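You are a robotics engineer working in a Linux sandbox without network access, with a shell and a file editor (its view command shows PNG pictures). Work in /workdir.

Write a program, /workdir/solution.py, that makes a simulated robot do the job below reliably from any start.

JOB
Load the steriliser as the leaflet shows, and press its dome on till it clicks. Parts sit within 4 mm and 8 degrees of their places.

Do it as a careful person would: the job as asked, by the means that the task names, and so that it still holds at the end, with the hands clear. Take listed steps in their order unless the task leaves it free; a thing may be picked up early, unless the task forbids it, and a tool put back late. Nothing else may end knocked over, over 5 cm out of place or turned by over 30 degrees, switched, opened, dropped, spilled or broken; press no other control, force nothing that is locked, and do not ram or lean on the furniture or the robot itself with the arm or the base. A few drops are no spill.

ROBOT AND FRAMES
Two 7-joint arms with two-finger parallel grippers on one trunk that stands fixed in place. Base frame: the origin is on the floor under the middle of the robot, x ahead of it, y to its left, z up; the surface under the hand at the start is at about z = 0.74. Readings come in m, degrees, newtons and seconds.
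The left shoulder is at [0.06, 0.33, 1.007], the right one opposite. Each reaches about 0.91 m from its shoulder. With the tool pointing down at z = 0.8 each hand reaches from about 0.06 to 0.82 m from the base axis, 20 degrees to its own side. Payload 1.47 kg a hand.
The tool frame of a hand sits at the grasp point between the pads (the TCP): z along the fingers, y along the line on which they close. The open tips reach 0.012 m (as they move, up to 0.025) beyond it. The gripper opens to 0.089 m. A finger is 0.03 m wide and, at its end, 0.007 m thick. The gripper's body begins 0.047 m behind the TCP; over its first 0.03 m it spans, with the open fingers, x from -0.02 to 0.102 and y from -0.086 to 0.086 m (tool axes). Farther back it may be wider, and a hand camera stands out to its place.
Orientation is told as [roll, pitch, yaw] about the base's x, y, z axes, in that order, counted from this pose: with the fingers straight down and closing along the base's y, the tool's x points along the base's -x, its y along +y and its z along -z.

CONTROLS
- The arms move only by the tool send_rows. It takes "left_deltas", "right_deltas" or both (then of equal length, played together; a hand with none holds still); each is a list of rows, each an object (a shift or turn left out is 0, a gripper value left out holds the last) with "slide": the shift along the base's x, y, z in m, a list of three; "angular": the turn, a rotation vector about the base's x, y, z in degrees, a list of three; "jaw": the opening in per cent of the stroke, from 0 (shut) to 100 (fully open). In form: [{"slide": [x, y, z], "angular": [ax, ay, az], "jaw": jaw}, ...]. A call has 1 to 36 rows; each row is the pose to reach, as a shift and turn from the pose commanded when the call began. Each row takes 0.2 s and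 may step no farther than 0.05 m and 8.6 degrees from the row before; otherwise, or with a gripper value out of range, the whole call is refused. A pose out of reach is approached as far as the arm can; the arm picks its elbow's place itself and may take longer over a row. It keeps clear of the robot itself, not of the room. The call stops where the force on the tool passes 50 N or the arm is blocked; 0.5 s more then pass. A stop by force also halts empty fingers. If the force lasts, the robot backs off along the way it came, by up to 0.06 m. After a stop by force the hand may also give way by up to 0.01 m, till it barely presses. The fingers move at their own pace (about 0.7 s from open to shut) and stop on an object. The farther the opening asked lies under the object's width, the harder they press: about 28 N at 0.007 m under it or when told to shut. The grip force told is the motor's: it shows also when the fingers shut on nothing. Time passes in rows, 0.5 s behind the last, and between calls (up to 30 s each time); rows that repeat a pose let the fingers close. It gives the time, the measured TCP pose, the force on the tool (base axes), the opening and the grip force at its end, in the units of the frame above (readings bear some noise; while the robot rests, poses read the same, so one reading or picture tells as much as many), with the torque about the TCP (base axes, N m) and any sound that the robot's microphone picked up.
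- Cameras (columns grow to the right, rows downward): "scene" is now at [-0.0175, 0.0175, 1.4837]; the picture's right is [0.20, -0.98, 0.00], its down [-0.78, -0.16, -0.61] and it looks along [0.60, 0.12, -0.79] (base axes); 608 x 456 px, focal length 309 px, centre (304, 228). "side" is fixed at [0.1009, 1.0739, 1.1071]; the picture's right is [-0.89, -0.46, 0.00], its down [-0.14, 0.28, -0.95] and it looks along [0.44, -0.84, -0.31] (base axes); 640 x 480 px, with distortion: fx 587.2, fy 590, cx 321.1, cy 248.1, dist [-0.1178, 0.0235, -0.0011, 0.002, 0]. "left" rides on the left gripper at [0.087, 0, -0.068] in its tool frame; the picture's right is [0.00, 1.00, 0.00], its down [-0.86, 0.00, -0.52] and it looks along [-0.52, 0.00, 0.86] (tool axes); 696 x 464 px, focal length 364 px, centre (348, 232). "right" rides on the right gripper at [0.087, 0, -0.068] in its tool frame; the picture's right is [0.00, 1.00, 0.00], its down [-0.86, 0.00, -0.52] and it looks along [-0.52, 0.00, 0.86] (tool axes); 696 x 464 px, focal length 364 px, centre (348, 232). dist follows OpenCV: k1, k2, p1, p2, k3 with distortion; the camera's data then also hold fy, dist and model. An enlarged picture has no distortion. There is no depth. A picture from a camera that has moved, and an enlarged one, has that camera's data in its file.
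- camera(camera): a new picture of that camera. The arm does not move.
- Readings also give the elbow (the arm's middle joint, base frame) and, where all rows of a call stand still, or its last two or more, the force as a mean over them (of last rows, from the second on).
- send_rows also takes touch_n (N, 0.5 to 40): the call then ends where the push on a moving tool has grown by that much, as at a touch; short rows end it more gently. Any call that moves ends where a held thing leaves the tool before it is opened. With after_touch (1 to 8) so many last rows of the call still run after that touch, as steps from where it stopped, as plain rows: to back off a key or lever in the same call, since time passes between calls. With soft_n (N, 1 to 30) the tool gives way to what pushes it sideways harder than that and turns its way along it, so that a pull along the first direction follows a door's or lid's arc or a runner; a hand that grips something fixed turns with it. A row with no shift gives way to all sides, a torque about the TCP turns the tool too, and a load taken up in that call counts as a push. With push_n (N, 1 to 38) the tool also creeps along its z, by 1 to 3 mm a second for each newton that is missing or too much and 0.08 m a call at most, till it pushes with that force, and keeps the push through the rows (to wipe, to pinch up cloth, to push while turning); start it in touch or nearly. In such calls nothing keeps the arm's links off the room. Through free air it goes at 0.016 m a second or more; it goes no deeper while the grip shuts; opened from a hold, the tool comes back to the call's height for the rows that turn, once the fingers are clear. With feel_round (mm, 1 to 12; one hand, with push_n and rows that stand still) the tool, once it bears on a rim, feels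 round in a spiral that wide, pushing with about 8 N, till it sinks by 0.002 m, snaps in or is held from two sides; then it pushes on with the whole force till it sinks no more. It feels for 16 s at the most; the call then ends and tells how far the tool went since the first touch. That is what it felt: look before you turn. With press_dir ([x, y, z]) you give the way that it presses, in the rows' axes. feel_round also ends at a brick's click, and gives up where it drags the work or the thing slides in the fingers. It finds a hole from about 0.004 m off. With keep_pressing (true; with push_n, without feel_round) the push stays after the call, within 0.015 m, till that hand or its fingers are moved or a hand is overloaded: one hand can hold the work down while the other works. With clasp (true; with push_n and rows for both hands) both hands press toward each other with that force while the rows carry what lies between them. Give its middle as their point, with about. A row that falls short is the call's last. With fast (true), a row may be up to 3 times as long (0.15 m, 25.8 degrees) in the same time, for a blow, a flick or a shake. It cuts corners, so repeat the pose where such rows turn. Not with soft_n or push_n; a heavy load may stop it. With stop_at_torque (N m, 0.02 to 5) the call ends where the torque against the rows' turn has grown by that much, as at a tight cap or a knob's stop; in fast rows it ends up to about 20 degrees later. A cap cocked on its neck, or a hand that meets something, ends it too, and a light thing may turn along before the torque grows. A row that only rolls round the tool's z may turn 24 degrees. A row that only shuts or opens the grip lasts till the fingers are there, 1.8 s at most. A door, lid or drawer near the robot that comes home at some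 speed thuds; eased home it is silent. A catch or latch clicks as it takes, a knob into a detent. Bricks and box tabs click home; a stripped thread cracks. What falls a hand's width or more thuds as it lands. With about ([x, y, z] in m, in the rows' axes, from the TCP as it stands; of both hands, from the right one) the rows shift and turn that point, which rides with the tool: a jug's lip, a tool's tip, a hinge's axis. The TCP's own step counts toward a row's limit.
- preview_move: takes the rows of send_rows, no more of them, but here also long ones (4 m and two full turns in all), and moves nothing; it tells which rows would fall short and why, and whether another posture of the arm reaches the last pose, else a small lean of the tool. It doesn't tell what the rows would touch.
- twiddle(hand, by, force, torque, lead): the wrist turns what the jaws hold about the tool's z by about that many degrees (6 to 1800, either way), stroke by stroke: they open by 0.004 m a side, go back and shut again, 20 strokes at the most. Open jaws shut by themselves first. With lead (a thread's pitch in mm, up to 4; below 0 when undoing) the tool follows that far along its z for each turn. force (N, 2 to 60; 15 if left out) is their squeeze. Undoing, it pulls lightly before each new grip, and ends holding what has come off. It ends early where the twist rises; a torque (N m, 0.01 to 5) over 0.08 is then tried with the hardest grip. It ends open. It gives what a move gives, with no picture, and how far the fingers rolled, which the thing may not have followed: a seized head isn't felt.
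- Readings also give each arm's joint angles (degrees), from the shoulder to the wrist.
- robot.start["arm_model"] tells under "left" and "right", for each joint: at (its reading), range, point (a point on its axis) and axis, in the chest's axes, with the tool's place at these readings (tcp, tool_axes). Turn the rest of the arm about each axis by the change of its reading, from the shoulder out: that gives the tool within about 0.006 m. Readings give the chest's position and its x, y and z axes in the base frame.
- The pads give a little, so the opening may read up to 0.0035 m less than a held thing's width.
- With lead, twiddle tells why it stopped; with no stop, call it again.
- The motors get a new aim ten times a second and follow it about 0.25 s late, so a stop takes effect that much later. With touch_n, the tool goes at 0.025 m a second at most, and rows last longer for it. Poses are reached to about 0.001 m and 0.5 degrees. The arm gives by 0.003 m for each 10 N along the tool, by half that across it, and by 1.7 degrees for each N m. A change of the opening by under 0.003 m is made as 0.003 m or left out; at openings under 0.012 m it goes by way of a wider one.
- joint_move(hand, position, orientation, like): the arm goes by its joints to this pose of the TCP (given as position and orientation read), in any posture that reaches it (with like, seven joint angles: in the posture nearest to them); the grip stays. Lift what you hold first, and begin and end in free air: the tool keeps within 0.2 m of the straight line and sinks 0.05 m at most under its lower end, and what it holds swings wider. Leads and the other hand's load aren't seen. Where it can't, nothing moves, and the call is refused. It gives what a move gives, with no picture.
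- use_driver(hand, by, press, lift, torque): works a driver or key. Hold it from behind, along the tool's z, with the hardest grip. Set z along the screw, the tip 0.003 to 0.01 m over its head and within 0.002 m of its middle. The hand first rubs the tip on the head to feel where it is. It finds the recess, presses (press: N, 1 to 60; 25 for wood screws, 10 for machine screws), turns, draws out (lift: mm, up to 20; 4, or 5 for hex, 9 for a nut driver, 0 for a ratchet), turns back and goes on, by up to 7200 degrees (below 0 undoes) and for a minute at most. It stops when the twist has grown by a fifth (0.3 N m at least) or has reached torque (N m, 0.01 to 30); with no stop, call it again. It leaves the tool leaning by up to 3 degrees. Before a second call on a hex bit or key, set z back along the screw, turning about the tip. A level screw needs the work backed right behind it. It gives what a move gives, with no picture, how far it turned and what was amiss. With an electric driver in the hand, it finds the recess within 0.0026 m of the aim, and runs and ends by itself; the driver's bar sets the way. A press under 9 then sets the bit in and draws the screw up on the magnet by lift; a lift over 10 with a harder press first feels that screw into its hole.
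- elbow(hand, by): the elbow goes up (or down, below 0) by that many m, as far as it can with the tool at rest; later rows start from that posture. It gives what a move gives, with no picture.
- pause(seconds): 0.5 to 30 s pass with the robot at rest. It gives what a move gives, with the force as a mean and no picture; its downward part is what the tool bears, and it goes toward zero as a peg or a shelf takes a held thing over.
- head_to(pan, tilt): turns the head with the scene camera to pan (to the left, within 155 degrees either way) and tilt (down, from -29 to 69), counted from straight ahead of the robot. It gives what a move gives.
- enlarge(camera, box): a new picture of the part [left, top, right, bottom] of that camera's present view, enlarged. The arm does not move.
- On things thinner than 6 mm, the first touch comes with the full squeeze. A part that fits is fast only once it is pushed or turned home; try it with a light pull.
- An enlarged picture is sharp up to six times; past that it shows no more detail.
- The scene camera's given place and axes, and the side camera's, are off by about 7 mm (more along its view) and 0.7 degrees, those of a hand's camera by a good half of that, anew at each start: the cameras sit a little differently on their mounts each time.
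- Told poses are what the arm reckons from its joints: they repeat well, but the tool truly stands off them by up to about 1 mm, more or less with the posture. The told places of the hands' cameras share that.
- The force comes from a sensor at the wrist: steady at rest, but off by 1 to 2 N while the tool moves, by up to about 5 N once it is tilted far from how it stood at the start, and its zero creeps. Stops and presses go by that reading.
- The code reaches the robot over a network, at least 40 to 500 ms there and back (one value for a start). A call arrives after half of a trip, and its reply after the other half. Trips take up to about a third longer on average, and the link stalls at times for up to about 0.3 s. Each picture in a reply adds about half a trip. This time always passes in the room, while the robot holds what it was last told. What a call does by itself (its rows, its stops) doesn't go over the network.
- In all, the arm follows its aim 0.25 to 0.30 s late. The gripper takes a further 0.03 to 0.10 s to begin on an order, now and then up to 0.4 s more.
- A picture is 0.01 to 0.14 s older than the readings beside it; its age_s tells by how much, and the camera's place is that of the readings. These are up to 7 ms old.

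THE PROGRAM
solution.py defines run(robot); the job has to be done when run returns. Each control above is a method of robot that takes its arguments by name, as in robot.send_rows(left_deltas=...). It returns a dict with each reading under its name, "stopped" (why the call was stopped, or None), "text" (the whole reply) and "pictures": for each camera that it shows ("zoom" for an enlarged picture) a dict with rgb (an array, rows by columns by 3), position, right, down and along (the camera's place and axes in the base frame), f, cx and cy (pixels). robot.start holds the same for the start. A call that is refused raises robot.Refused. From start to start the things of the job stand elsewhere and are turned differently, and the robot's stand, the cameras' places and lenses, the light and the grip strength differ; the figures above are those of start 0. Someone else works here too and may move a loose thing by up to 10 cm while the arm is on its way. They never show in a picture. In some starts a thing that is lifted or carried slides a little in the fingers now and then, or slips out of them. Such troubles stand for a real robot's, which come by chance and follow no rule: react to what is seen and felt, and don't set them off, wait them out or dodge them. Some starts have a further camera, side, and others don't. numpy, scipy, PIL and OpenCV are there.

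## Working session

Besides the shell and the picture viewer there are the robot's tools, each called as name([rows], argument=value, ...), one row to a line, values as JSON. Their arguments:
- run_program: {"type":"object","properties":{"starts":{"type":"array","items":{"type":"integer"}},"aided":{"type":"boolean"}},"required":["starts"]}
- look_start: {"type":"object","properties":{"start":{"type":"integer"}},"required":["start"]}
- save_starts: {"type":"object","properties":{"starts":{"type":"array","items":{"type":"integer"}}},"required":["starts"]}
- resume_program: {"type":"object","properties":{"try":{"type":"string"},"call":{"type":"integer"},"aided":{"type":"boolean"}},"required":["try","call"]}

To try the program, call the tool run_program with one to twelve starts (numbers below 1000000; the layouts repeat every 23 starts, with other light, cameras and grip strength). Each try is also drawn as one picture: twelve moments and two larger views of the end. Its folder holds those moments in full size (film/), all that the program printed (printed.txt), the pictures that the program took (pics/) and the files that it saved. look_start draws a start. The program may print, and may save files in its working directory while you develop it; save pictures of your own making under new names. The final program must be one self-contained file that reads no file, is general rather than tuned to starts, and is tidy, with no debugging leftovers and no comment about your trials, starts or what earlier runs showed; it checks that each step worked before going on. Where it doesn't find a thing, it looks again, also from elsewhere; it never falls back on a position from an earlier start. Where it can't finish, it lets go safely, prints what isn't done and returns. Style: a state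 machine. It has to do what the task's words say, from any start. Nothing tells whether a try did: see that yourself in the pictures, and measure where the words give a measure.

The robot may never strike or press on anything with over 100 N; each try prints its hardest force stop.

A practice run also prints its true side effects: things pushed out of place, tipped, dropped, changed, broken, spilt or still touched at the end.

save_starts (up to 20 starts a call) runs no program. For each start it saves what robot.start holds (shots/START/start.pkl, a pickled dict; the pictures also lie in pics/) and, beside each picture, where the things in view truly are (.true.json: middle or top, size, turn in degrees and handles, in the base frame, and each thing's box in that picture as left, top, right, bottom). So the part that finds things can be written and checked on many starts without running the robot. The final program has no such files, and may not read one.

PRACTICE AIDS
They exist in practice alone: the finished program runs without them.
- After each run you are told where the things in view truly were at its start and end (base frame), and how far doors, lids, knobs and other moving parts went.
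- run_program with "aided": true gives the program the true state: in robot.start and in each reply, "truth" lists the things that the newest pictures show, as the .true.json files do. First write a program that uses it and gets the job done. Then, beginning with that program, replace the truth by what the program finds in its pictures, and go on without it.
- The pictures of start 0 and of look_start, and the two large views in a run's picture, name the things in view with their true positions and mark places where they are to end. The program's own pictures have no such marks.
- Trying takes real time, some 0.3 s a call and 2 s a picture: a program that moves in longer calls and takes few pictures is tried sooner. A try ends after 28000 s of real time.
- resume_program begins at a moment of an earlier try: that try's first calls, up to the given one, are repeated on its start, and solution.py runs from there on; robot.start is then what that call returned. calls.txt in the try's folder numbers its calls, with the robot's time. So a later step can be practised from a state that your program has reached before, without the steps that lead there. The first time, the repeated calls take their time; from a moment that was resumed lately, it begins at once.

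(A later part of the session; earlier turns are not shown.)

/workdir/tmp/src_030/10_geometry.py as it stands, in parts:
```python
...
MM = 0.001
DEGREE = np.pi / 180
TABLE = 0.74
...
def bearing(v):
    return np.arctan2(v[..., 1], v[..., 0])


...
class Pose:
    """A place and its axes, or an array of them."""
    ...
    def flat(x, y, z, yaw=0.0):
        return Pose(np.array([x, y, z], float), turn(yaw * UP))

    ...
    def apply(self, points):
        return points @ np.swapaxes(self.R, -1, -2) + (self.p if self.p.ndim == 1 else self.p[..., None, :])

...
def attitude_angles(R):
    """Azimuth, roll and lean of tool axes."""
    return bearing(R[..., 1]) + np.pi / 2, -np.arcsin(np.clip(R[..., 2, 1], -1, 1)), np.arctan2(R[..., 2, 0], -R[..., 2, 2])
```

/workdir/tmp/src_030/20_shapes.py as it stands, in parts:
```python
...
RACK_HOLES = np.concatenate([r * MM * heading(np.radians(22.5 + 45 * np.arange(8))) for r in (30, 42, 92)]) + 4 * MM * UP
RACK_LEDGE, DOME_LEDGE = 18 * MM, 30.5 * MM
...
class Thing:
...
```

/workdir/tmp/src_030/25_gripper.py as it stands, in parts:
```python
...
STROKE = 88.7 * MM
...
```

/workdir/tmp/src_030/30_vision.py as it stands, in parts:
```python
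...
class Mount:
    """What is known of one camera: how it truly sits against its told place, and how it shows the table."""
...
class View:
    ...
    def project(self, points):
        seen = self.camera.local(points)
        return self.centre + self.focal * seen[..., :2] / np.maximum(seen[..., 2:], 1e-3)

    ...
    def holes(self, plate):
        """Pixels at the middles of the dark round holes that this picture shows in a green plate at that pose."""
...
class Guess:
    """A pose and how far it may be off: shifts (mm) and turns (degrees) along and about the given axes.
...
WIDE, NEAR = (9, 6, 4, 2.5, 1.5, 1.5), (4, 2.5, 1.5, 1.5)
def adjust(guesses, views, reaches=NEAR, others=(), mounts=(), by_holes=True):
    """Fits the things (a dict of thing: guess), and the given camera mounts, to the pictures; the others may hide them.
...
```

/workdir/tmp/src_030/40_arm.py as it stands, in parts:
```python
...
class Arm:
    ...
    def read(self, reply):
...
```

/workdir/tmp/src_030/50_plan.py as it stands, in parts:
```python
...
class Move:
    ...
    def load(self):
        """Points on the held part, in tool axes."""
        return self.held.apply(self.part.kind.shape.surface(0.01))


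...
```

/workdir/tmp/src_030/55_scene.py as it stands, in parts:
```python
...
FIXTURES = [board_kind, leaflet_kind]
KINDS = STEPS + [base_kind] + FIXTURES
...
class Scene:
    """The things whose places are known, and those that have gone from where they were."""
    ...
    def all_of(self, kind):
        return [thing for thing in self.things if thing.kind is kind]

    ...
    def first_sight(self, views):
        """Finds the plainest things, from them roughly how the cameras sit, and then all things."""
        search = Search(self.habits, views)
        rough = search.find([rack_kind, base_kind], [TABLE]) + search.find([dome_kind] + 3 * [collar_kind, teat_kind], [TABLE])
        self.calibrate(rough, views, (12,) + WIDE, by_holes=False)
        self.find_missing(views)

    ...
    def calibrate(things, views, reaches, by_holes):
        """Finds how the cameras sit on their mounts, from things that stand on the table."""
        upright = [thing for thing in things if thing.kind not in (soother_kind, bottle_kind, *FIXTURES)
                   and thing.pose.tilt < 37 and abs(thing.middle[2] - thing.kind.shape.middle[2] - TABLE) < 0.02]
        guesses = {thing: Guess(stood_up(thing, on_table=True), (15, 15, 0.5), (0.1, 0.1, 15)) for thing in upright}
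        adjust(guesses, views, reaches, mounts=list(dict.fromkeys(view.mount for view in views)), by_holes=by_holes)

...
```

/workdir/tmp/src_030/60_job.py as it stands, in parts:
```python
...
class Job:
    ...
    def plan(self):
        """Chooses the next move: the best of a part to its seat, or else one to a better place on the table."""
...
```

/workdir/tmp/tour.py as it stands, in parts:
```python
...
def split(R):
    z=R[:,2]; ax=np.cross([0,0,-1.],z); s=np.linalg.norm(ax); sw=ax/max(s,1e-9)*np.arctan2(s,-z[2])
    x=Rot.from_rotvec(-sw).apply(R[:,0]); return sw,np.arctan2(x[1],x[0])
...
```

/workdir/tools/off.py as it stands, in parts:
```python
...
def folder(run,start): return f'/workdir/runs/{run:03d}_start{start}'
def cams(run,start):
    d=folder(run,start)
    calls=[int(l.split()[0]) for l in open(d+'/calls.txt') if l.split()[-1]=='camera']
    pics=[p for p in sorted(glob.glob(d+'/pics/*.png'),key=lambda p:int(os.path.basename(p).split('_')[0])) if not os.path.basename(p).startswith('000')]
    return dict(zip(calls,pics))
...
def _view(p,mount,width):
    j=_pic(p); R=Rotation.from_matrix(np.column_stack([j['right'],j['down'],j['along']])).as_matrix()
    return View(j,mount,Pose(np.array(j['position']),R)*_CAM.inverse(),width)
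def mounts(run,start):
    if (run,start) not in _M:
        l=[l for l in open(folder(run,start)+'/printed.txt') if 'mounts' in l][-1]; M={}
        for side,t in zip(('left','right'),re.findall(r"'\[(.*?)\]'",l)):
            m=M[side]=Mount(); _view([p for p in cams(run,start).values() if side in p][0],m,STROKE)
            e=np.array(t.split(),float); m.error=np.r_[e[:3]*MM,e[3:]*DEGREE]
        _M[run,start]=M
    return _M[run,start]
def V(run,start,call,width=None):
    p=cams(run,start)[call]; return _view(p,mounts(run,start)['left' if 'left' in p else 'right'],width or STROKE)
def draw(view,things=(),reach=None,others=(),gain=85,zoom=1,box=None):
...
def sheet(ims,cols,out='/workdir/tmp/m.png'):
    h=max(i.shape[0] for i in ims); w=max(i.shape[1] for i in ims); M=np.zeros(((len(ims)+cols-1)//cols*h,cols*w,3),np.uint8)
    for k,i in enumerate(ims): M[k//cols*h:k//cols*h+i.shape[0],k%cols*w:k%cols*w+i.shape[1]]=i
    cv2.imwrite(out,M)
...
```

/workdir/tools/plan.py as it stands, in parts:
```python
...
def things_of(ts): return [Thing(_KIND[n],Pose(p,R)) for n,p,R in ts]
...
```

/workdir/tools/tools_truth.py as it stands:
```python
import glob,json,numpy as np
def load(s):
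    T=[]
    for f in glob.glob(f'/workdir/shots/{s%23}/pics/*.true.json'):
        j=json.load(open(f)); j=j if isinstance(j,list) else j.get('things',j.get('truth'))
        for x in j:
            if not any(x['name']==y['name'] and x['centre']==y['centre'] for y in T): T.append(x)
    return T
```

```bash
cd /workdir && cat src/40_arm.py src/50_plan.py
```

```text
# ---------------------------------------------------------------- room to move

class Terrain:
    """Heights of the things over the table, widened by several margins. What is above it can go straight up or down."""
    CORNER, SIZE = np.array([0.15, -0.78]), np.array([1150, 1680])
    MARGINS = (1, 2, 3, 5, 8, 15)
    LEVEL = 0.1 * MM

    def __init__(self, things, floor=TABLE):
        heights = np.full(self.SIZE, floor / self.LEVEL, np.int16)
        for thing in things:
            for shape, pose in thing.bodies():
                points = pose.apply(shape.skin)
                np.maximum.at(heights.ravel(), self.cells(points), (points[:, 2] / self.LEVEL).astype(np.int16))
        heights = cv2.morphologyEx(heights, cv2.MORPH_CLOSE, np.ones((3, 3), np.uint8))
        self.maps = {}
        for margin, growth in zip(self.MARGINS, np.diff(self.MARGINS, prepend=0)):
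            heights = cv2.dilate(heights, cv2.getStructuringElement(cv2.MORPH_ELLIPSE, (2 * growth + 1,) * 2))
            self.maps[margin] = heights.ravel()

    def cells(self, points):
        rows, columns = (np.clip(((points[..., k] - self.CORNER[k]) / MM).astype(int), 0, self.SIZE[k] - 1) for k in (0, 1))
        return rows * self.SIZE[1] + columns

    def gap(self, points, margin=15, cells=None):
        """How far each set of points is above what lies within the margin (mm) of it."""
        heights = self.maps[margin][self.cells(points) if cells is None else cells]
        return np.min(points[..., 2] - self.LEVEL * heights, axis=-1)

    def clearance(self, points):
        """The room (mm) round each set of points; room below counts for more than room to the side."""
        cells = self.cells(points)
        return np.max([np.minimum(margin, 1.6 / MM * self.gap(points, margin, cells)) for margin in self.MARGINS[:-1]], axis=0)

    def room_at(self, spots):
        """How far these spots on the table are from the nearest thing."""
        clear = (self.LEVEL * self.maps[1] < TABLE + MM).reshape(self.SIZE)
        return MM * cv2.distanceTransform(clear.astype(np.uint8), cv2.DIST_L2, 5).ravel()[self.cells(spots)]


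# ---------------------------------------------------------------- the arms

class Interrupted(Exception):
    """A move did not end as planned."""


class Refusal(Interrupted):
    """The robot would not begin a move."""


def about_y(angle):
    return turn(angle[..., None] * [0.0, 1.0, 0.0])


def about_z(angle):
    return turn(angle[..., None] * UP)


class Arm:
    """One arm. Its joints turn in turn about z and y; the left arm's readings count the turns about z backwards."""
    UPPER_ARM, FOREARM, HAND = np.array([[0.0525, 0, 0.293], [-0.0775, 0, 0.3425], [-0.076, 0, 0.247]])
    SPAN = 0.637
    BALL = directions([90, 115, 145, 180], 10)
    FLIP = np.diag([-1.0, 1, -1])

    def __init__(self, robot, side):
        self.robot, self.side = robot, side
        sign = 1 if side == "left" else -1
        self.senses = np.resize([-sign, 1], 7)
        self.shoulder = np.array([0.06, 0.33 * sign, 1.007])
        self.parking = Pose(np.array([0.33, 0.5 * sign, 1.1]), attitude(20 * DEGREE * sign, 0.0, 0.0))
        self.mount, self.clicks = Mount(), 0
        self.read(robot.start)

    def read(self, reply):
        R = Rotation.from_euler("xyz", reply[self.side + "_orientation"], degrees=True).as_matrix() @ self.FLIP
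        self.tool = Pose(np.array(reply[self.side + "_position"], float), R)
        self.joints = self.senses * np.radians(reply[self.side + "_joint angles"])
        self.width = reply[self.side + "_grip_width"]
        self.grip_force = reply[self.side + "_gripper_force"]
        self.force = np.array(reply[self.side + "_wrist_force"], float)
        sounds = [line for line in reply["text"].splitlines() if line.startswith("heard")]
        self.clicks += any("snap" in sound or "click" in sound for sound in sounds)

    def look(self):
        return View(self.robot.camera(camera=self.side)["pictures"][self.side], self.mount, self.tool, self.width)

    # What the arm can do.

    def links(self, joints):
        """The poses of the forearm (at the wrist) and of the tool, for an array of postures."""
        q = joints.T
        upper = about_z(q[0]) @ about_y(q[1]) @ about_z(q[2])
        lower = upper @ about_y(q[3])
        forearm = Pose(self.shoulder + upper @ self.UPPER_ARM + lower @ self.FOREARM, lower @ about_z(q[4]))
        hand = forearm.R @ about_y(q[5])
        return forearm, Pose(forearm.p + hand @ self.HAND, hand @ about_z(q[6] + np.pi))

    def postures(self, tools, lift=0.0, step=10, near=None):
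        """For an array of tool poses, the least strained postures with the elbow up, and their strains.

        Each turn of the last joint fixes the wrist and so the forearm; the right turn sets the wrist's hinge square to it.
        """
        last = np.radians(np.arange(-160, 161, step))
        x, y, z = (tools.R[:, None, :, k] for k in range(3))
        cosine, sine = np.cos(last)[:, None], np.sin(last)[:, None]
        offset, hinge = cosine * x - sine * y, -sine * x - cosine * y
        wrist = tools.p[:, None] - self.HAND[2] * z + self.HAND[0] * offset - self.shoulder
        level, height = np.hypot(wrist[..., 0], wrist[..., 1]), wrist[..., 2]
        (a, a_angle), (b, b_angle) = ((np.linalg.norm(v), np.arctan2(v[0], v[2])) for v in (self.UPPER_ARM, self.FOREARM))
        bend = np.arccos(np.clip((level ** 2 + height ** 2 - a * a - b * b) / (2 * a * b), -1, 1))
        first = bearing(wrist)
        second = np.arctan2(level, height) - np.arctan2(b * np.sin(bend), a + b * np.cos(bend)) - a_angle
        fourth = bend + a_angle - b_angle
        outward, pitch = heading(first), (second + fourth)[..., None]
        forearm, under = np.sin(pitch) * outward + np.cos(pitch) * UP, np.cos(pitch) * outward - np.sin(pitch) * UP
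        fifth = np.arctan2(-dot(hinge, under), dot(hinge, np.cross(UP, outward)))
        sixth = np.arctan2(dot(forearm, offset), dot(forearm, z))
        joints = np.stack(np.broadcast_arrays(first, second, 0.0, fourth, fifth, sixth, last), axis=-1)
        askew = np.maximum(np.abs(dot(forearm, hinge)) / DEGREE - 0.65 * step, 0)
        span = np.hypot(level, np.maximum(np.abs(height), height + lift))
        strain = ((last / (150 * DEGREE)) ** 2 + (fifth / (90 * DEGREE)) ** 2 + (np.maximum(span - 0.56, 0) / 0.07) ** 2
                  + (np.maximum(30 * DEGREE - sixth, 0) / (30 * DEGREE)) ** 2 + askew ** 2)
        strain[(askew > 4) | (span > self.SPAN) | (level < 0.2) | (wrist[..., 0] < 0.12) | (fourth > 165 * DEGREE)
               | (np.abs(fifth) > 140 * DEGREE) | (sixth < -70 * DEGREE) | (sixth > 160 * DEGREE)] += 1000
        best = np.argmin(strain + (0 if near is None else 4 * np.sum((joints - near) ** 2, axis=-1)), axis=1)
        rows = np.arange(len(best))
        return joints[rows, best], np.where(strain[rows, best] < 1000, strain[rows, best], np.inf)

    def posture(self, tool, near=None):
        return self.postures(tool[None], step=1, near=near)[0][0]

    @staticmethod
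    def poise(tools):
        """A merit for the attitude of each tool pose; minus infinity where it leans too far."""
        _, roll, lean = attitude_angles(tools.R)
        possible = (lean > -46 * DEGREE) & (lean < 64 * DEGREE) & (np.abs(roll) < 22 * DEGREE)
        strain = (lean / np.where(lean > 0, 38 * DEGREE, 28 * DEGREE)) ** 2 + (roll / (12 * DEGREE)) ** 2
        return np.where(possible, -strain, -np.inf)

    def body(self, joints, points, tools=None):
        """Points on the gripper (given in tool axes), the wrist and the forearm, for an array of postures."""
        forearm, reached = self.links(joints)
        tools = tools or reached
        balls = [(tools.p - back * tools.axis, 0.052) for back in (0.19, 0.23, 0.27)]
        balls += [(forearm.p + side * width * forearm.R[..., 1] - back * forearm.axis, 0.05)
                  for back, width in ((0, 0.055), (0.07, 0.055), (0.14, 0.04), (0.21, 0.015)) for side in (-1, 0, 1)]
        return np.concatenate([tools.apply(points)] + [middle[:, None] + r * self.BALL for middle, r in balls], axis=1)

    # Moving.

    def command(self, control, **arguments):
        """Calls a control of the robot. Tells whether a touch ended the call; any other stop interrupts."""
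        try:
            reply = control(**arguments)
        except self.robot.Refused as refusal:
            raise Refusal(str(refusal)) from None
        self.read(reply)
        if reply["stopped"] and "as much as was asked" not in reply["stopped"]:
            raise Interrupted(reply["stopped"])
        return bool(reply["stopped"])

    def send(self, rows, **options):
        return self.command(self.robot.send_rows, **{self.side + "_deltas": rows}, **options)

    def follow(self, path, step=0.03, touch=None):
        """Goes from where the tool is along a path (an array of poses). Tells whether a touch ended the move."""
        start = self.tool
        poses = self.paced(Pose(np.concatenate([[start.p], path.p]), np.concatenate([[start.R], path.R])), step)
        while poses:
            part, poses = poses[:36], poses[36:]
            rows = [{"slide": (pose.p - start.p).tolist(),
                     "angular": Rotation.from_matrix(pose.R @ start.R.T).as_rotvec(degrees=True).tolist()} for pose in part]
            if self.send(rows, **({"touch_n": touch} if touch else {})):
                return True
            start = part[-1]
        return False

    @staticmethod
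    def paced(path, step):
        """Poses along a path, no more than a step or six degrees apart."""
        effort = np.hypot(np.linalg.norm(np.diff(path.p, axis=0), axis=1) / step, path[:-1].angle_to(path[1:]) / 6.5)
        effort = np.concatenate([[0], np.cumsum(effort + 1e-6)])
        marks = np.linspace(0, effort[-1], int(effort[-1]) + 2)[1:]
        places = np.column_stack([np.interp(marks, effort, column) for column in path.p.T])
        return [Pose(p, R) for p, R in zip(places, Slerp(effort, Rotation.from_matrix(path.R))(marks).as_matrix())]

    def glide(self, goal, step=0.02, touch=None):
        return self.follow(goal[None], step, touch)

    def settle(self, goal):
        """Makes up what the arm fell short of a goal."""
        for _ in range(3):
            miss, askew = np.linalg.norm(goal.p - self.tool.p), self.tool.angle_to(goal)
            if miss < 0.7 * MM and askew < 0.4:
                return
            self.glide(goal)
        if np.linalg.norm(goal.p - self.tool.p) > 2.5 * MM or self.tool.angle_to(goal) > 2:
            raise Interrupted("the arm does not reach its pose")

    def shaft(self, tool, joints, height):
        """Tool poses from this one straight up to the height, drawn in where the arm would not reach."""
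        rises = np.linspace(0, max(height - tool.p[2], 0), 20)[:, None] * UP
        wrists = self.links(joints[None])[0].p - self.shoulder + rises
        span = max(self.SPAN, np.linalg.norm(wrists[0]))
        allowed = np.sqrt(span ** 2 - np.minimum(wrists[:, 2], 0.55) ** 2)
        drawn = np.minimum(allowed / np.hypot(wrists[:, 0], wrists[:, 1]) - 1, 0)[:, None] * wrists * [1, 1, 0]
        return Pose(tool.p + rises + drawn, np.tile(tool.R, (20, 1, 1)))

    def swing_to(self, goal, joints):
        """Moves the joints evenly to that posture, in stretches short enough to keep near the planned way."""
        count = int(np.abs(joints - self.joints)[:6].max() / (60 * DEGREE)) + 1
        stops = np.linspace(self.joints, joints, count + 1)[1:]
        for tool, like in zip([*self.links(stops)[1][:-1], goal], stops):
            orientation = Rotation.from_matrix(tool.R @ self.FLIP).as_euler("xyz", degrees=True)
            try:
                self.command(self.robot.joint_move, hand=self.side, position=tool.p.tolist(),
                             orientation=orientation.tolist(), like=np.degrees(self.senses * like).tolist())
            except Refusal:
                way = self.links(np.linspace(self.joints, like, 20))[1]
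                self.follow(way.moved(np.linspace(self.tool.p - way.p[0], tool.p - way.p[-1], 20)))

    def travel(self, goal, terrain, over=0.0, load=np.zeros((0, 3))):
        """Up, across the terrain and down to that far over the goal. The load is points on what the hand holds."""
        points = np.concatenate([gripper_points(round(self.width, 3), round(self.width, 3)), load])
        final = self.posture(goal)
        goal = goal.moved(over * UP)
        final = self.posture(goal, near=final)
        for height in np.arange(min(self.tool.p[2], goal.p[2]), 1.3, 0.015):
            ascent, descent = self.shaft(self.tool, self.joints, height), self.shaft(goal, final, height)
            start = self.joints + self.posture(ascent[-1], self.joints) - self.posture(self.tool, self.joints)
            end = self.posture(descent[-1], near=final)
            if terrain.gap(self.body(np.linspace(start, end, 60), points)).min() > 0.02:
                break
        else:
            raise Interrupted("there is no clear way")
        if height > self.tool.p[2] + 3 * MM:
            self.follow(ascent)
        self.swing_to(descent[-1], end)
        if height > goal.p[2] + MM:
            self.follow(descent[::-1])
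        if np.linalg.norm(goal.p - self.tool.p) > 4 * MM or self.tool.angle_to(goal) > 2:
            self.glide(goal)

    def holds(self, grip):
        return self.grip_force > (1.5 if grip.soft else 10) and self.width < grip.width + 3 * MM

    def set_jaw(self, width):
        if abs(width - self.width) > MM or self.grip_force > 1:
            self.send([{"jaw": float(np.clip(100 * width / STROKE, 0, 100))}])

    def squeeze(self, grip):
        """Closes on the grip; on a soft one, waits till the fingers have stopped working into it."""
        self.set_jaw(grip.squeezed)
        for _ in range(6 * grip.soft):
            self.wait()
            if self.grip_force < 5.5:
                break

    def wait(self):
        self.command(self.robot.pause, seconds=0.5)
# ---------------------------------------------------------------- planning

HOVER = 0.075


@cache
def grasps_of(kind, grip):
    """The tool poses, in the part's frame, that close on the grip and touch the part nowhere else, and their merits."""
    lean, side, depth = grid(np.arange(-180, 180, 10) * DEGREE, np.arange(-12, 13, 3) * MM,
                             np.array([-2, 0.5, 2.5, 4, 6, 8, 11, 15, 20, 26]) * MM).T
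    R, tip = attitude(0.0, 0.0, lean), fingertip(grip.width)
    spots = np.column_stack([side, np.zeros_like(side), tip - depth])
    tools = Pose(grip.middle - dot(R, spots[:, None]), R)
    line = tools.inverse().apply(MM * grid([0], [0], np.linspace(grip.low, grip.high, 16)))
    inside = np.min([PAD_HALF - np.abs(line[..., 0]), tip - line[..., 2], line[..., 2] - tip + PAD_LENGTH], axis=0)
    hold = np.clip((inside - MM) / (4 * MM), 0, 1).mean(axis=1) * (grip.high - grip.low)
    tools, merits = tools[hold > 3], -20 / hold[hold > 3] - (side[hold > 3] / (18 * MM)) ** 2
    pad = finger_blocks(grip.width)[0].surface(2.5 * MM) + [0, 2 * MM, 0]
    points = np.concatenate([pad, gripper_points(grip.width + 4 * MM, grip.width)])
    margins = np.where(points[:, 2] < -0.046, 4 * MM, 1.3 * MM)
    bodies = Thing(kind, Pose.flat(0, 0, 0)).bodies()
    free = np.array([all(np.all(shape.distance(pose.local(tool.apply(points))) > margins) for shape, pose in bodies)
                     for tool in tools])
    return tools[free], merits[free]


def tightness(room):
    return np.where(room < 1, np.inf, 16 / np.maximum(room, 1))


def stances(arm, pose, grasps, points, terrain, lift, shunned=()):
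    """For each grasp of a part at that pose, the best turn about the part's axis: its merit and its tool pose.

    The arm must be able to raise the tool by the lift from there.
    """
    spins = Pose(np.zeros((24, 3)), about_z(np.arange(24) * 15 * DEGREE))
    tools = (Pose.along(pose.p, pose.axis) * spins)[None] * grasps[:, None]
    merits, joints = arm.poise(tools), np.zeros(tools.p.shape[:2] + (7,))
    for failed in shunned:
        alike = (np.linalg.norm(tools.p - failed.p, axis=-1) < 0.03) & (dot(tools.R, failed.R).sum(axis=-1) > 2.8)
        merits[alike] -= 5

    def open_ones():
        indices = np.argwhere(np.isfinite(merits))
        return [tuple(chunk.T) for chunk in np.array_split(indices, len(indices) // 500 + 1) if len(chunk)]

    rough = np.zeros_like(merits)
    for subset in (points[:60:3], points[::7]):
        for which in open_ones():
            rough[which] = tightness(terrain.clearance(tools[which].apply(subset)))
        merits[np.isinf(rough)] = -np.inf
    for which in open_ones():
        joints[which], strain = arm.postures(tools[which], lift)
        merits[which] -= strain
    merits[np.argsort(np.argsort(rough - merits, axis=1), axis=1) >= 6] = -np.inf
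    for which in open_ones():
        merits[which] -= tightness(terrain.clearance(arm.body(joints[which], points, tools[which])))
    best = (np.arange(len(merits)), merits.argmax(axis=1))
    return merits[best], tools[best]


def viewpoint(arm, terrain, target, side, distance):
    """A tool pose from which the hand's camera sees the target, as near as may be from that side and distance."""
    azimuth, lean, farther = grid(np.arange(0, 360, 10) * DEGREE, np.arange(-20, 41, 10) * DEGREE, [1, 1.15, 1.35, 1.7]).T
    R = attitude(azimuth, 0.0, lean)
    tools = Pose(target - R @ CAMERA_SPOT - (distance * farther)[:, None] * (R @ CAMERA_VIEW), R)
    joints, strain = arm.postures(tools)
    merits = arm.poise(tools) - strain - (wrap(azimuth - side) / (20 * DEGREE)) ** 2 - 12 * (farther - 1)
    merits[terrain.gap(arm.body(joints, gripper_points(STROKE, STROKE), tools)) < 0.025] = -np.inf
    return tools[np.argmax(merits)] if np.isfinite(merits.max()) else None


@dataclass
class Move:
    """One arm takes a part with the tool at the pick pose and lets it go at the goal: its seat, or a rest on the table."""
    merit: float
    arm: Arm
    part: Thing
    grip: Grip
    opening: float
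    pick: Pose
    goal: Pose
    rest: Pose = None
    held: Pose = None
    mishaps: int = 0

    @property
    def load(self):
        """Points on the held part, in tool axes."""
        return self.held.apply(self.part.kind.shape.surface(0.01))


def best_of(moves):
    return max((move for move in moves if move and np.isfinite(move.merit)), key=lambda move: move.merit, default=None)


class Planner:
    """Weighs the ways of moving one part among the other things."""
    RELEASE = 7 * MM
    LIFT = HOVER + 0.015
    GOOD = -19

    def __init__(self, arms, part, things, shunned=()):
        self.arms, self.part, self.things, self.shunned, self.picks = arms, part, things, shunned, {}
        self.without = Terrain([thing for thing in things if thing is not part])

    @cached_property
    def with_part(self):
        return Terrain(self.things)

    @cached_property
    def holds(self):
        """The arms and grips that can take the part now; a spare grip only if no other can."""
        for grips in (self.part.kind.grips, self.part.kind.spare_grips):
            holds = [hold for hold in product(self.arms, grips) if any(np.isfinite(pick[0]) for pick in self.picks_of(*hold))]
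            if holds:
                return holds
        return []

    def picks_of(self, arm, grip):
        """For each grasp: the merit, tool pose and opening of the best way to take the part."""
        if (arm, grip) not in self.picks:
            grasps, holds = grasps_of(self.part.kind, grip)
            widest = 2 * self.part.kind.shape.radius
            openings = [grip.width + 13 * MM, grip.width + 8 * MM]
            if self.part.pose.tilt > 20 and grip.width < widest < 0.05:
                openings.append(widest + 11 * MM)
            ways = [stances(arm, self.part.pose, grasps, gripper_points(opening, grip.width), self.with_part, self.LIFT,
                            self.shunned) for opening in openings]
            # The pads would close on another thing that stands between them.
            pads = np.concatenate([block.surface(4 * MM) for block in finger_blocks(grip.width)[:2]])
            for merits, tools in ways:
                merits[self.without.gap(tools.apply(pads), margin=2) < 0] -= 6
            best = np.argmax([merits for merits, _ in ways], axis=0)
            self.picks[arm, grip] = [(ways[k][0][i] + holds[i], ways[k][1][i], openings[k]) for i, k in enumerate(best)]
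        return self.picks[arm, grip]

    def places(self, arm, grip, grasps, goal, lift=LIFT):
        return stances(arm, goal, grasps, gripper_points(grip.width + self.RELEASE, grip.width), self.without, lift)

    def best_move(self, goal, rest=None):
        moves = []
        for arm, grip in self.holds:
            picks = self.picks_of(arm, grip)
            merits = np.array([pick[0] for pick in picks])
            usable = np.nonzero(np.isfinite(merits))[0]
            merits = merits[usable] + self.places(arm, grip, grasps_of(self.part.kind, grip)[0][usable], goal)[0]
            _, tool, opening = picks[usable[np.argmax(merits)]]
            moves.append(Move(merits.max(), arm, self.part, grip, opening, tool, goal, rest))
        return best_of(moves)

    def rests(self, spots):
        """Ways to put the part on the table: the pose in which it is let go and that in which it settles."""
        shape = self.part.kind.shape
        for spot, (tilt, settled) in product(spots, self.part.kind.rests):
            axes = directions([tilt], 8)
            for axis, final in zip(axes, np.resize(directions([settled], 8), axes.shape)):
                yield shape.resting(spot, axis), shape.resting(spot, final)

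    def relay(self, spots, seat, to_beat):
        """A move to a rest on the table from which the part goes to its seat better, or else the most upright rest."""
        endings = []
        for arm, grip in product(self.arms, self.part.kind.grips):
            grasps, holds = grasps_of(self.part.kind, grip)
            merits = holds + self.places(arm, grip, grasps, seat)[0]
            if np.isfinite(merits).any():
                endings.append((arm, grip, grasps[np.isfinite(merits)], merits[np.isfinite(merits)]))
        best = None
        for goal, rest in self.rests(spots if endings else []):
            move = self.best_move(goal, rest)
            if not move or move.merit <= to_beat:
                continue
            onward = max(-100 - rest.tilt + move.merit,
                         *(np.max(merits + self.places(arm, grip, grasps, rest)[0]) for arm, grip, grasps, merits in endings))
            if min(move.merit, onward) > to_beat:
                to_beat = min(move.merit, onward)
                best = replace(move, merit=to_beat)
            if to_beat > self.GOOD + 3:
                break
        return best
```

```bash
cd /workdir && cat tools/plan.py | head -40; cat > tmp/cal80.py <<'E'
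exec(open('/workdir/tools/off.py').read())
def records(run,s):
    out=[]
    with open(folder(run,s)+'/dump.pkl','rb') as f:
        while True:
            try: out.append(pickle.load(f))
            except EOFError: return out
R=records(31,80); C=cams(31,80)
for r in R[:22]:
    if 'tool' in r:
        t=Pose(*r['tool']); print(r['n'],r['state'],r['side'],t.p.round(3),np.degrees(attitude_angles(t.R)).round(),os.path.basename(C[r['n']]))
E
python3 tmp/cal80.py
```

```text
"""offline planning helpers"""
import sys; sys.path.insert(0,"/workdir/tools")
exec(open('/workdir/tools/off.py').read())
import tools_truth,resource
class Fake:
    start={f'{h}_{k}':v for h in('left','right') for k,v in {'orientation':[0,0,0],'position':[.4,0,1],'joint angles':[0]*7,'grip_width':.0887,'gripper_force':0,'wrist_force':[0,0,0],'wrist_torque':[0,0,0]}.items()}|{'text':''}
    Refused=Exception
KN={'bottle collar':collar_kind,'latex teat':teat_kind,'steriliser base':base_kind,'peg rack':rack_kind,'steriliser dome':dome_kind,'soother':soother_kind,'upturned bottle':bottle_kind,'draining board':board_kind,'leaflet':leaflet_kind}
job=Job(Fake())
def layout(s):
    sc=job.scene; sc.things=[]; sc.lost=[]
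    for x in tools_truth.load(s):
        k=KN.get(x['name']); c=np.array(x['centre']); y=np.radians(x['yaw'])
        if k is board_kind: sc.things.append(Thing(k,Pose.flat(c[0],c[1],TABLE,y+np.pi/2)))
        elif k is leaflet_kind: sc.things.append(Thing(k,Pose.flat(0,0,TABLE,y+np.pi/2))); t=sc.things[-1]; t.pose=t.pose.moved((c-t.middle)*[1,1,0])
        elif k is rack_kind: sc.things.append(Thing(k,Pose.flat(c[0],c[1],TABLE,y)))
        elif k:
            tl=np.radians(x['tilt']); sc.things.append(at(k,c,np.sin(tl)*heading(y-np.pi/2)+np.cos(tl)*UP))
    sc.note_table(); job.step=None; job.move=None; return sc
def seat_all(sc,upto,but=(),yaw=None):
    for k in STEPS[:STEPS.index(upto)+1]:
        for t,seat in zip([t for t in sc.all_of(k) if t not in but],sc.seats(k)):
            t.pose=Pose.flat(*seat.p,np.radians(yaw) if yaw is not None else bearing(t.pose.R[:,0])-.35) if k is rack_kind else seat
def describe(m):
    return f"{m.arm.side[0]} {m.part.kind.name} T{m.part.pose.tilt:.0f}->T{m.goal.tilt:.0f}{' R'+str(m.goal.p[:2].round(2)) if m.rest else ''} m{m.merit:.0f} r{m.grip.radius}/{m.grip.low}"
def chain(n=5,verbose=True):
    out=[]; kind=job.scene.undone()[0]
    for _ in range(n):
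        job.step=None; t0=time.time()
        if not job.scene.undone() or job.scene.undone()[0] is not kind: break
        st=job.plan()
        if st is State.UNBLOCK:
            job.blockages=1; st=job.unblock(); out.append('U'); job.scene.things+=job.scene.lost; job.scene.lost=[]
        if st is not State.APPROACH: out.append(f'FAIL({time.time()-t0:.0f}s)'); break
        m=job.move; out.append(describe(m)+f' ({time.time()-t0:.0f}s)'); m.part.pose=m.rest or m.goal
    return out
def records(run,start):
    f=open(folder(run,start)+'/dump.pkl','rb')
    while True:
        try: yield pickle.load(f)
1 survey left [0.41  0.213 1.084] [180.   0.   0.] 001_left.png
2 survey right [ 0.431 -0.168  1.008] [180.  -0.   0.] 002_right.png
7 survey right [ 0.564 -0.059  1.087] [100.   0.  10.] 008_right.png
9 survey right [ 0.669 -0.176  1.097] [10. -0. 30.] 011_right.png
11 survey right [ 0.586 -0.299  1.065] [-80.   0.   0.] 013_right.png
14 survey left [0.554 0.232 1.066] [260.  -0.  -0.] 017_left.png
16 survey left [0.63  0.374 1.098] [-10.   0.  20.] 020_left.png
18 survey left [0.616 0.511 1.086] [80. -0. 10.] 022_left.png
20 search left [0.445 0.564 0.954] [130.  -0.  -0.] 025_left.png
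22 search left [0.578 0.528 0.955] [20. -0. -0.] 027_left.png
24 search left [0.5   0.416 0.954] [270.   0.  -0.] 030_left.png
27 calibrate left [0.746 0.468 0.892] [270.  -0. -10.] 033_left.png
29 calibrate left [0.722 0.556 0.892] [120.  -0. -10.] 036_left.png
33 calibrate right [ 0.5   -0.312  0.88 ] [90.  0. -0.] 041_right.png
35 calibrate right [ 0.5   -0.366  0.879] [270.  -0.   0.] 043_right.png
39 inspect left [0.678 0.147 0.931] [240.  -0. -10.] 048_left.png
41 inspect left [0.712 0.216 0.951] [-10.  -0.  20.] 051_left.png
43 inspect left [0.704 0.295 0.931] [100.  -0. -10.] 053_left.png
46 approach left [0.744 0.515 0.883] [19. -0. 10.] 057_left.png
```

```bash
cd /workdir && sed -n 40,70p tools/plan.py; cat > tmp/cal80.py <<'E'
exec(open('/workdir/tools/plan.py').read())
R=[r for r in records(31,80)]; C=cams(31,80)
first=[r for r in R if r['state']=='plan'][0]
things=things_of(first['things'])
rack=[t for t in things if t.kind is rack_kind][0]
ims=[]
for n in (14,18,27,29):
    v=V(31,80,n); im=draw(v,[t for t in things if t.kind not in FIXTURES])
    for u in v.holes(rack.pose): cv2.circle(im,(int(u[0]),int(u[1])),1,(0,0,255),-1)
    for u in v.project(rack.pose.apply(RACK_HOLES)): cv2.circle(im,(int(u[0]),int(u[1])),3,(255,255,255),1)
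    ims.append(im)
sheet(ims,2)
E
python3 tmp/cal80.py
```

```text
        try: yield pickle.load(f)
        except EOFError: return
_KIND={k.name:k for k in KINDS}
def things_of(ts): return [Thing(_KIND[n],Pose(p,R)) for n,p,R in ts]
def scene_at(run,start,n):
    r=[r for r in records(run,start) if r['state']=='plan' and r['n']<=n][-1]; sc=job.scene
    sc.things,sc.lost,sc.table=things_of(r['things']),things_of(r['lost']),r['table']; job.step=None; job.move=None; return sc
```

View /workdir/tmp/m.png

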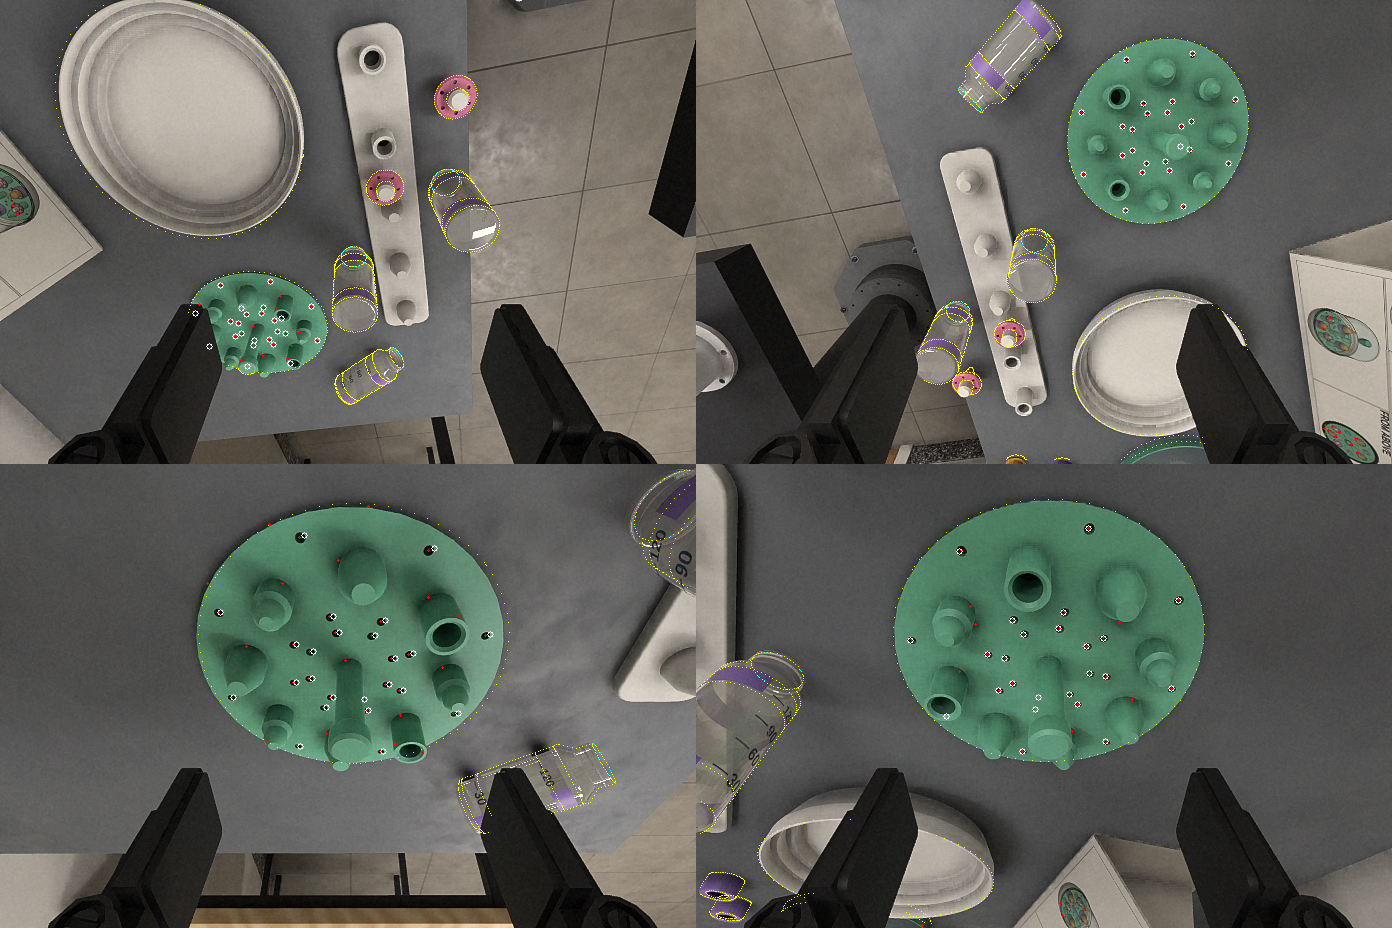

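```bash
cd /workdir && cat tools/tools_truth.py; cat > tools/calib.py <<'E'
"""offline: redo first sight + calibration of a dev try with several settings: calib.py RUN starts"""
exec(open('/workdir/tools/plan.py').read())
run=int(sys.argv[1])
def f(m): return '['+' '.join(f'{x:.1f}' for x in np.r_[m.error[:3]*1000,m.error[3:]/DEGREE])+']'
for s in map(int,sys.argv[2:]):
    R=list(records(run,s)); C=cams(run,s)
    M={h:Mount() for h in('left','right')}
    vs=[_view(C[r['n']],M[r['side']],STROKE) for r in R if r['state']=='survey']
    cl=[_view(C[r['n']],M[r['side']],STROKE) for r in R if r['state']=='calibrate']
    sc=Scene(); sc.first_sight(vs)
    e0={h:M[h].error.copy() for h in M}; p0=[t.pose for t in sc.things]
    T=[x for r in R if r['state'] in('survey','calibrate') for x in r['truth'] or []]
    print(s,'first',f(M['left']),f(M['right']))
    for name,reaches in (('NEAR',NEAR),('WIDE',WIDE),('12W',(12,)+WIDE)):
        for h in M: M[h].error=e0[h].copy()
        for t,p in zip(sc.things,p0): t.pose=p
        t0=time.time(); sc.calibrate(sc.things,vs+cl,reaches,True)
        rack=sc.all_of(rack_kind)[0]
        sh=[adjust({rack:Guess(rack.pose,(.01,)*3,(.001,)*3)},[v],(1.5,))[rack] for v in cl[:2]]
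        err=''
        if T:
            x=[x for x in T if x['name']=='peg rack'][0]; err=((rack.middle-x['centre'])*1000).round(1)
        print('  ',name,f(M['left']),f(M['right']),np.round(sh,2),err,f'{time.time()-t0:.1f}s',flush=True)
E
python3 tools/calib.py 31 80 83 88 103; nproc
```

```text
import glob,json,numpy as np
def load(s):
    T=[]
    for f in glob.glob(f'/workdir/shots/{s%23}/pics/*.true.json'):
        j=json.load(open(f)); j=j if isinstance(j,list) else j.get('things',j.get('truth'))
        for x in j:
            if not any(x['name']==y['name'] and x['centre']==y['centre'] for y in T): T.append(x)
    return T
80 first [-2.8 -1.1 -4.6 0.2 -0.2 0.2] [2.7 1.2 -1.8 0.3 0.3 0.1]
   NEAR [-2.5 -4.7 -3.9 -0.1 -0.2 0.2] [3.3 1.0 -3.4 0.2 0.2 0.2] [0.21 0.88] [-0.9 -1.6 -1.5] 0.9s
   WIDE [-1.6 -4.9 -3.9 -0.2 -0.3 0.2] [3.3 1.0 -3.4 0.3 0.2 0.2] [0.54 0.88] [-0.4 -1.4 -1.9] 1.4s
   12W [-1.6 -4.9 -3.9 -0.2 -0.3 0.2] [3.3 1.0 -3.4 0.3 0.2 0.2] [0.54 0.88] [-0.4 -1.4 -1.9] 1.5s
83 first [-2.8 1.2 -0.4 0.1 -0.6 0.2] [-1.6 -0.2 -2.3 -0.5 0.3 0.0]
   NEAR [-3.1 1.2 -0.3 0.1 -0.6 0.3] [-1.8 -1.3 -1.5 -0.6 0.4 0.0] [0.92 0.92] [-0.6  1.8  0.3] 0.9s
   WIDE [-3.1 1.2 -0.3 0.1 -0.6 0.3] [-1.8 -1.3 -1.5 -0.6 0.4 0.0] [0.92 0.92] [-0.6  1.8  0.3] 1.5s
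   12W [-3.1 1.2 -0.3 0.1 -0.6 0.3] [-1.8 -1.3 -1.5 -0.6 0.4 0.0] [0.92 0.92] [-0.6  1.8  0.3] 1.6s
88 first [-2.9 -1.0 2.4 0.1 -0.2 0.0] [-2.5 0.9 -2.1 0.1 0.0 -0.2]
   NEAR [-3.2 -0.7 2.0 0.2 -0.1 0.0] [-2.0 0.2 -2.0 0.0 -0.0 -0.2] [0.92 0.92] [-0.6 -0.8 -0.2] 1.0s
   WIDE [-3.2 -0.7 2.0 0.2 -0.1 0.0] [-2.0 0.2 -2.0 0.0 -0.0 -0.2] [0.92 0.92] [-0.6 -0.8 -0.2] 1.4s
   12W [-3.2 -0.7 2.0 0.2 -0.1 0.0] [-2.0 0.2 -2.0 0.0 -0.0 -0.2] [0.92 0.92] [-0.6 -0.8 -0.2] 1.5s
103 first [-1.0 2.5 6.7 0.1 -0.2 -0.1] [1.4 2.0 -6.0 -0.0 -0.2 0.2]
   NEAR [-0.7 2.1 6.4 0.0 -0.3 -0.0] [1.8 1.7 -6.3 -0.1 -0.2 0.2] [0.94 0.88] [-0.2 -0.2 -0.4] 1.0s
   WIDE [-0.7 2.1 6.4 0.0 -0.3 -0.0] [1.8 1.7 -6.3 -0.1 -0.2 0.2] [0.94 0.88] [-0.2 -0.2 -0.4] 1.4s
   12W [-0.7 2.1 6.4 0.0 -0.3 -0.0] [1.8 1.7 -6.3 -0.1 -0.2 0.2] [0.94 0.88] [-0.2 -0.2 -0.4] 1.6s
2
```

```bash
cd /workdir && cat > tmp/cal80b.py <<'E'
exec(open('/workdir/tools/plan.py').read())
run,s=31,80
def f(m): return '['+' '.join(f'{x:.1f}' for x in np.r_[m.error[:3]*1000,m.error[3:]/DEGREE])+']'
R=list(records(run,s)); C=cams(run,s); M=mounts(run,s)
ins=[r for r in R if r['state']=='inspect' and 65<r['n']<=71]
vs=[V(run,s,r['n']) for r in ins]
things=things_of([r for r in R if r['state']=='plan' and r['n']==71][0]['things'])
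rack=[t for t in things if t.kind is rack_kind][0]; base=[t for t in things if t.kind is base_kind][0]
print([x for x in ins[0]['truth'] if x['name'] in('peg rack','steriliser base')])
print(f(M['left']),rack.middle,base.middle)
sh=adjust({rack:Guess(rack.pose,(10,10,10),(.3,.3,5))},vs,WIDE,mounts=[M['left']]); print(f(M['left']),rack.middle,sh.values())
rack.pose=Pose.flat(*rack.pose.p[:2],TABLE+RACK_LEDGE,bearing(rack.pose.R[:,0]))
sh=adjust({rack:Guess(rack.pose,(10,10,.3),(.1,.1,5))},vs,WIDE,mounts=[M['left']]); print(f(M['left']),rack.middle,sh.values())
things=things_of([r for r in R if r['state']=='plan'][0]['things'])
rack0=[t for t in things if t.kind is rack_kind][0]
print([x['centre'] for x in R[5]['truth'] if x['name']=='peg rack'])
for n in (14,16,18,20,22,24,27,29,46,48):
    t=Thing(rack_kind,rack0.pose); v=V(run,s,n); j=json.load(open(C[n][:-4]+'.json'))
    sh=adjust({t:Guess(t.pose,(10,10,10),(.1,.1,5))},[v],WIDE); print(n,(t.middle*1000).round(1),round(sh[t],2),j.get('age_s'))
print(open(folder(run,s)+'/calls.txt').read().split('\n')[22:32])
E
python3 tmp/cal80b.py
```

```text
[{'name': 'steriliser base', 'centre': [0.718, 0.216, 0.761], 'size': [0.234, 0.234, 0.042], 'yaw': -103.0, 'tilt': 0, 'foot_top_z': [0.74, 0.782]}, {'name': 'peg rack', 'centre': [0.716, 0.215, 0.797], 'size': [0.206, 0.206, 0.078], 'yaw': -108.0, 'tilt': 0, 'foot_top_z': [0.758, 0.836]}]
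[-2.5 -4.7 -3.9 -0.1 -0.2 0.2] [0.71737144 0.21411686 0.79475885] [0.71876092 0.21645048 0.75700383]
[-2.1 -0.8 -7.1 0.3 0.0 -0.5] [0.71618175 0.21475289 0.79779827] dict_values([np.float64(0.8958333333333334)])
[-1.7 -2.0 -6.7 0.1 -0.1 -0.3] [0.71630892 0.21480774 0.79713867] dict_values([np.float64(0.8611111111111112)])
[[0.747, 0.518, 0.779]]
14 [743.9 518.9 778.4] 0.73 0.092
16 [745.  516.6 776.6] 0.92 0.089
18 [747.  516.6 779.6] 0.96 0.079
20 [747.2 520.  781.4] 0.83 0.072
22 [747.  519.  779.1] 0.5 0.081
24 [746.2 520.1 778.6] 0.91 0.093
27 [747.4 517.4 778.9] 0.94 0.081
29 [747.1 517.4 780.3] 0.88 0.064
46 [747.5 517.8 779.2] 0.88 0.083
48 [747.6 517.5 779.1] 0.92 0.064
['23 63.8 s joint_move', '24 63.9 s camera', '25 66.8 s joint_move', '26 68.3 s joint_move', '27 68.4 s camera', '28 73.2 s joint_move', '29 73.3 s camera', '30 75.3 s joint_move', '31 77.3 s joint_move', '32 79.9 s joint_move']
```

```bash
cd /workdir && cat > tmp/cal80c.py <<'E'
exec(open('/workdir/tools/plan.py').read())
run,s=31,80
def f(m): return '['+' '.join(f'{x:.1f}' for x in np.r_[m.error[:3]*1000,m.error[3:]/DEGREE])+']'
R=list(records(run,s)); C=cams(run,s)
M={h:Mount() for h in('left','right')}
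vs=[_view(C[r['n']],M[r['side']],STROKE) for r in R if r['state']=='survey']
cl=[_view(C[r['n']],M[r['side']],STROKE) for r in R if r['state']=='calibrate']
sc=Scene(); sc.first_sight(vs)
e0={h:M[h].error.copy() for h in M}; p0=[t.pose for t in sc.things]
print([(t.kind.name,(t.middle*1000).round(1),round(t.pose.tilt)) for t in sc.things])
def go(name,kinds,views,e=None,reaches=WIDE):
    for h in M: M[h].error=e0[h].copy()
    if e is not None: M['left'].error=e
    for t,p in zip(sc.things,p0): t.pose=p
    sc.calibrate([t for t in sc.things if t.kind in kinds],views,reaches,True)
    print(name,f(M['left']),f(M['right']),(sc.all_of(rack_kind)[0].middle*1000).round(1),(sc.all_of(base_kind)[0].middle*1000).round(1))
go('all',KINDS,vs+cl)
go('all from true',KINDS,vs+cl,np.r_[np.array([-1.8,-1.5,-6.9])*MM,np.array([.1,0,-.4])*DEGREE],NEAR)
go('rack',[rack_kind],vs+cl)
go('rack near',[rack_kind],vs+cl,reaches=NEAR)
go('rack close',[rack_kind],cl[:2])
go('no base',[k for k in KINDS if k is not base_kind],vs+cl)
go('no dome',[k for k in KINDS if k is not dome_kind],vs+cl)
for i in range(len(vs)): go(f'without {i}',KINDS,vs[:i]+vs[i+1:]+cl)
E
python3 tmp/cal80c.py
```

```text
[('base', array([717.3, 215.3, 759.8]), 0), ('rack', array([745.6, 515.3, 778.9]), 0), ('collar', array([ 557.6, -236.9,  750. ]), 0), ('dome', array([737.9, -72.4, 819.3]), 0), ('collar', array([5.519e+02, 7.000e-01, 7.499e+02]), 0), ('collar', array([562.2, -82.7, 749.8]), 0), ('soother', array([531.1, 307.4, 773.6]), 0), ('teat', array([478.5,  25.2, 759.6]), 0), ('teat', array([ 644.2, -283.4,  759.5]), 0), ('soother', array([451.1, 228.4, 762.9]), 0), ('teat', array([ 500.1, -338.9,  759.4]), 0), ('bottle', array([459. , 330.7, 796.2]), 0), ('bottle', array([583.6, 415.4, 796. ]), 0), ('bottle', array([595.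 , 625. , 763.8]), 91), ('board', array([526.2, 346.9, 744.8]), 0), ('leaflet', array([1030.7,  156.6,  742.5]), 0)]
all [-1.6 -4.9 -3.9 -0.2 -0.3 0.2] [3.3 1.0 -3.4 0.3 0.2 0.2] [746.6 516.6 777.1] [717.9 215.3 760.9]
all from true [-0.8 -3.9 -5.0 0.1 -0.3 0.0] [3.3 1.1 -3.6 0.3 0.2 0.2] [747.3 516.8 776.7] [718.1 215.6 760.8]
rack [-0.2 -2.8 -8.0 0.0 -0.4 0.3] [0.0 0.0 0.0 0.0 0.0 0.0] [747.3 516.5 778.7] [717.3 215.3 759.8]
rack near [-0.2 -2.8 -8.0 0.0 -0.4 0.3] [0.0 0.0 0.0 0.0 0.0 0.0] [747.3 516.5 778.7] [717.3 215.3 759.8]
rack close [-1.1 -2.3 -6.3 0.1 -0.2 -0.1] [2.7 1.2 -1.8 0.3 0.3 0.1] [747.4 516.9 778.9] [717.3 215.3 759.8]
no base [-1.4 -5.1 -3.8 -0.2 -0.3 0.2] [3.3 1.1 -3.5 0.3 0.2 0.1] [746.7 516.7 777. ] [717.3 215.3 759.8]
no dome [-1.5 -4.8 -4.1 -0.1 -0.3 0.2] [3.3 1.0 -3.3 0.2 0.2 0.2] [746.7 516.6 777.1] [717.9 215.2 760.9]
without 0 [0.0 -0.6 -4.9 0.5 -0.5 0.2] [3.3 1.0 -3.4 0.2 0.2 0.2] [747.5 516.5 778.7] [718.  215.5 760.9]
without 1 [-1.8 -4.8 -3.9 -0.1 -0.3 0.2] [3.5 1.0 -3.4 0.2 0.2 0.1] [746.6 516.5 777.1] [718.  215.5 761.2]
without 2 [-1.5 -4.8 -4.1 -0.2 -0.3 0.2] [3.2 0.9 -3.4 0.2 0.2 0.2] [746.7 516.7 777.3] [717.9 214.8 761. ]
without 3 [-1.3 -4.8 -4.2 -0.2 -0.3 0.2] [3.4 1.0 -3.1 0.3 0.2 0.2] [746.8 516.7 777. ] [717.8 214.9 760.8]
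without 4 [-1.6 -4.9 -4.0 -0.2 -0.3 0.2] [3.3 0.9 -3.2 0.2 0.2 0.2] [746.6 516.6 777.1] [718.  215.3 760.8]
without 5 [-0.8 -1.3 -4.4 0.4 -0.3 0.1] [3.3 0.9 -3.3 0.2 0.2 0.2] [747.4 516.6 778.4] [718.6 215.7 760.7]
without 6 [-1.2 -0.8 -5.5 0.5 -0.2 0.1] [3.3 0.9 -3.4 0.2 0.2 0.2] [747.4 517.  778.8] [718.4 215.8 760.7]
without 7 [-0.9 -5.0 -3.8 -0.2 -0.3 0.2] [3.3 1.1 -3.4 0.3 0.2 0.1] [747.1 516.8 777.1] [718.1 215.8 760.5]
```

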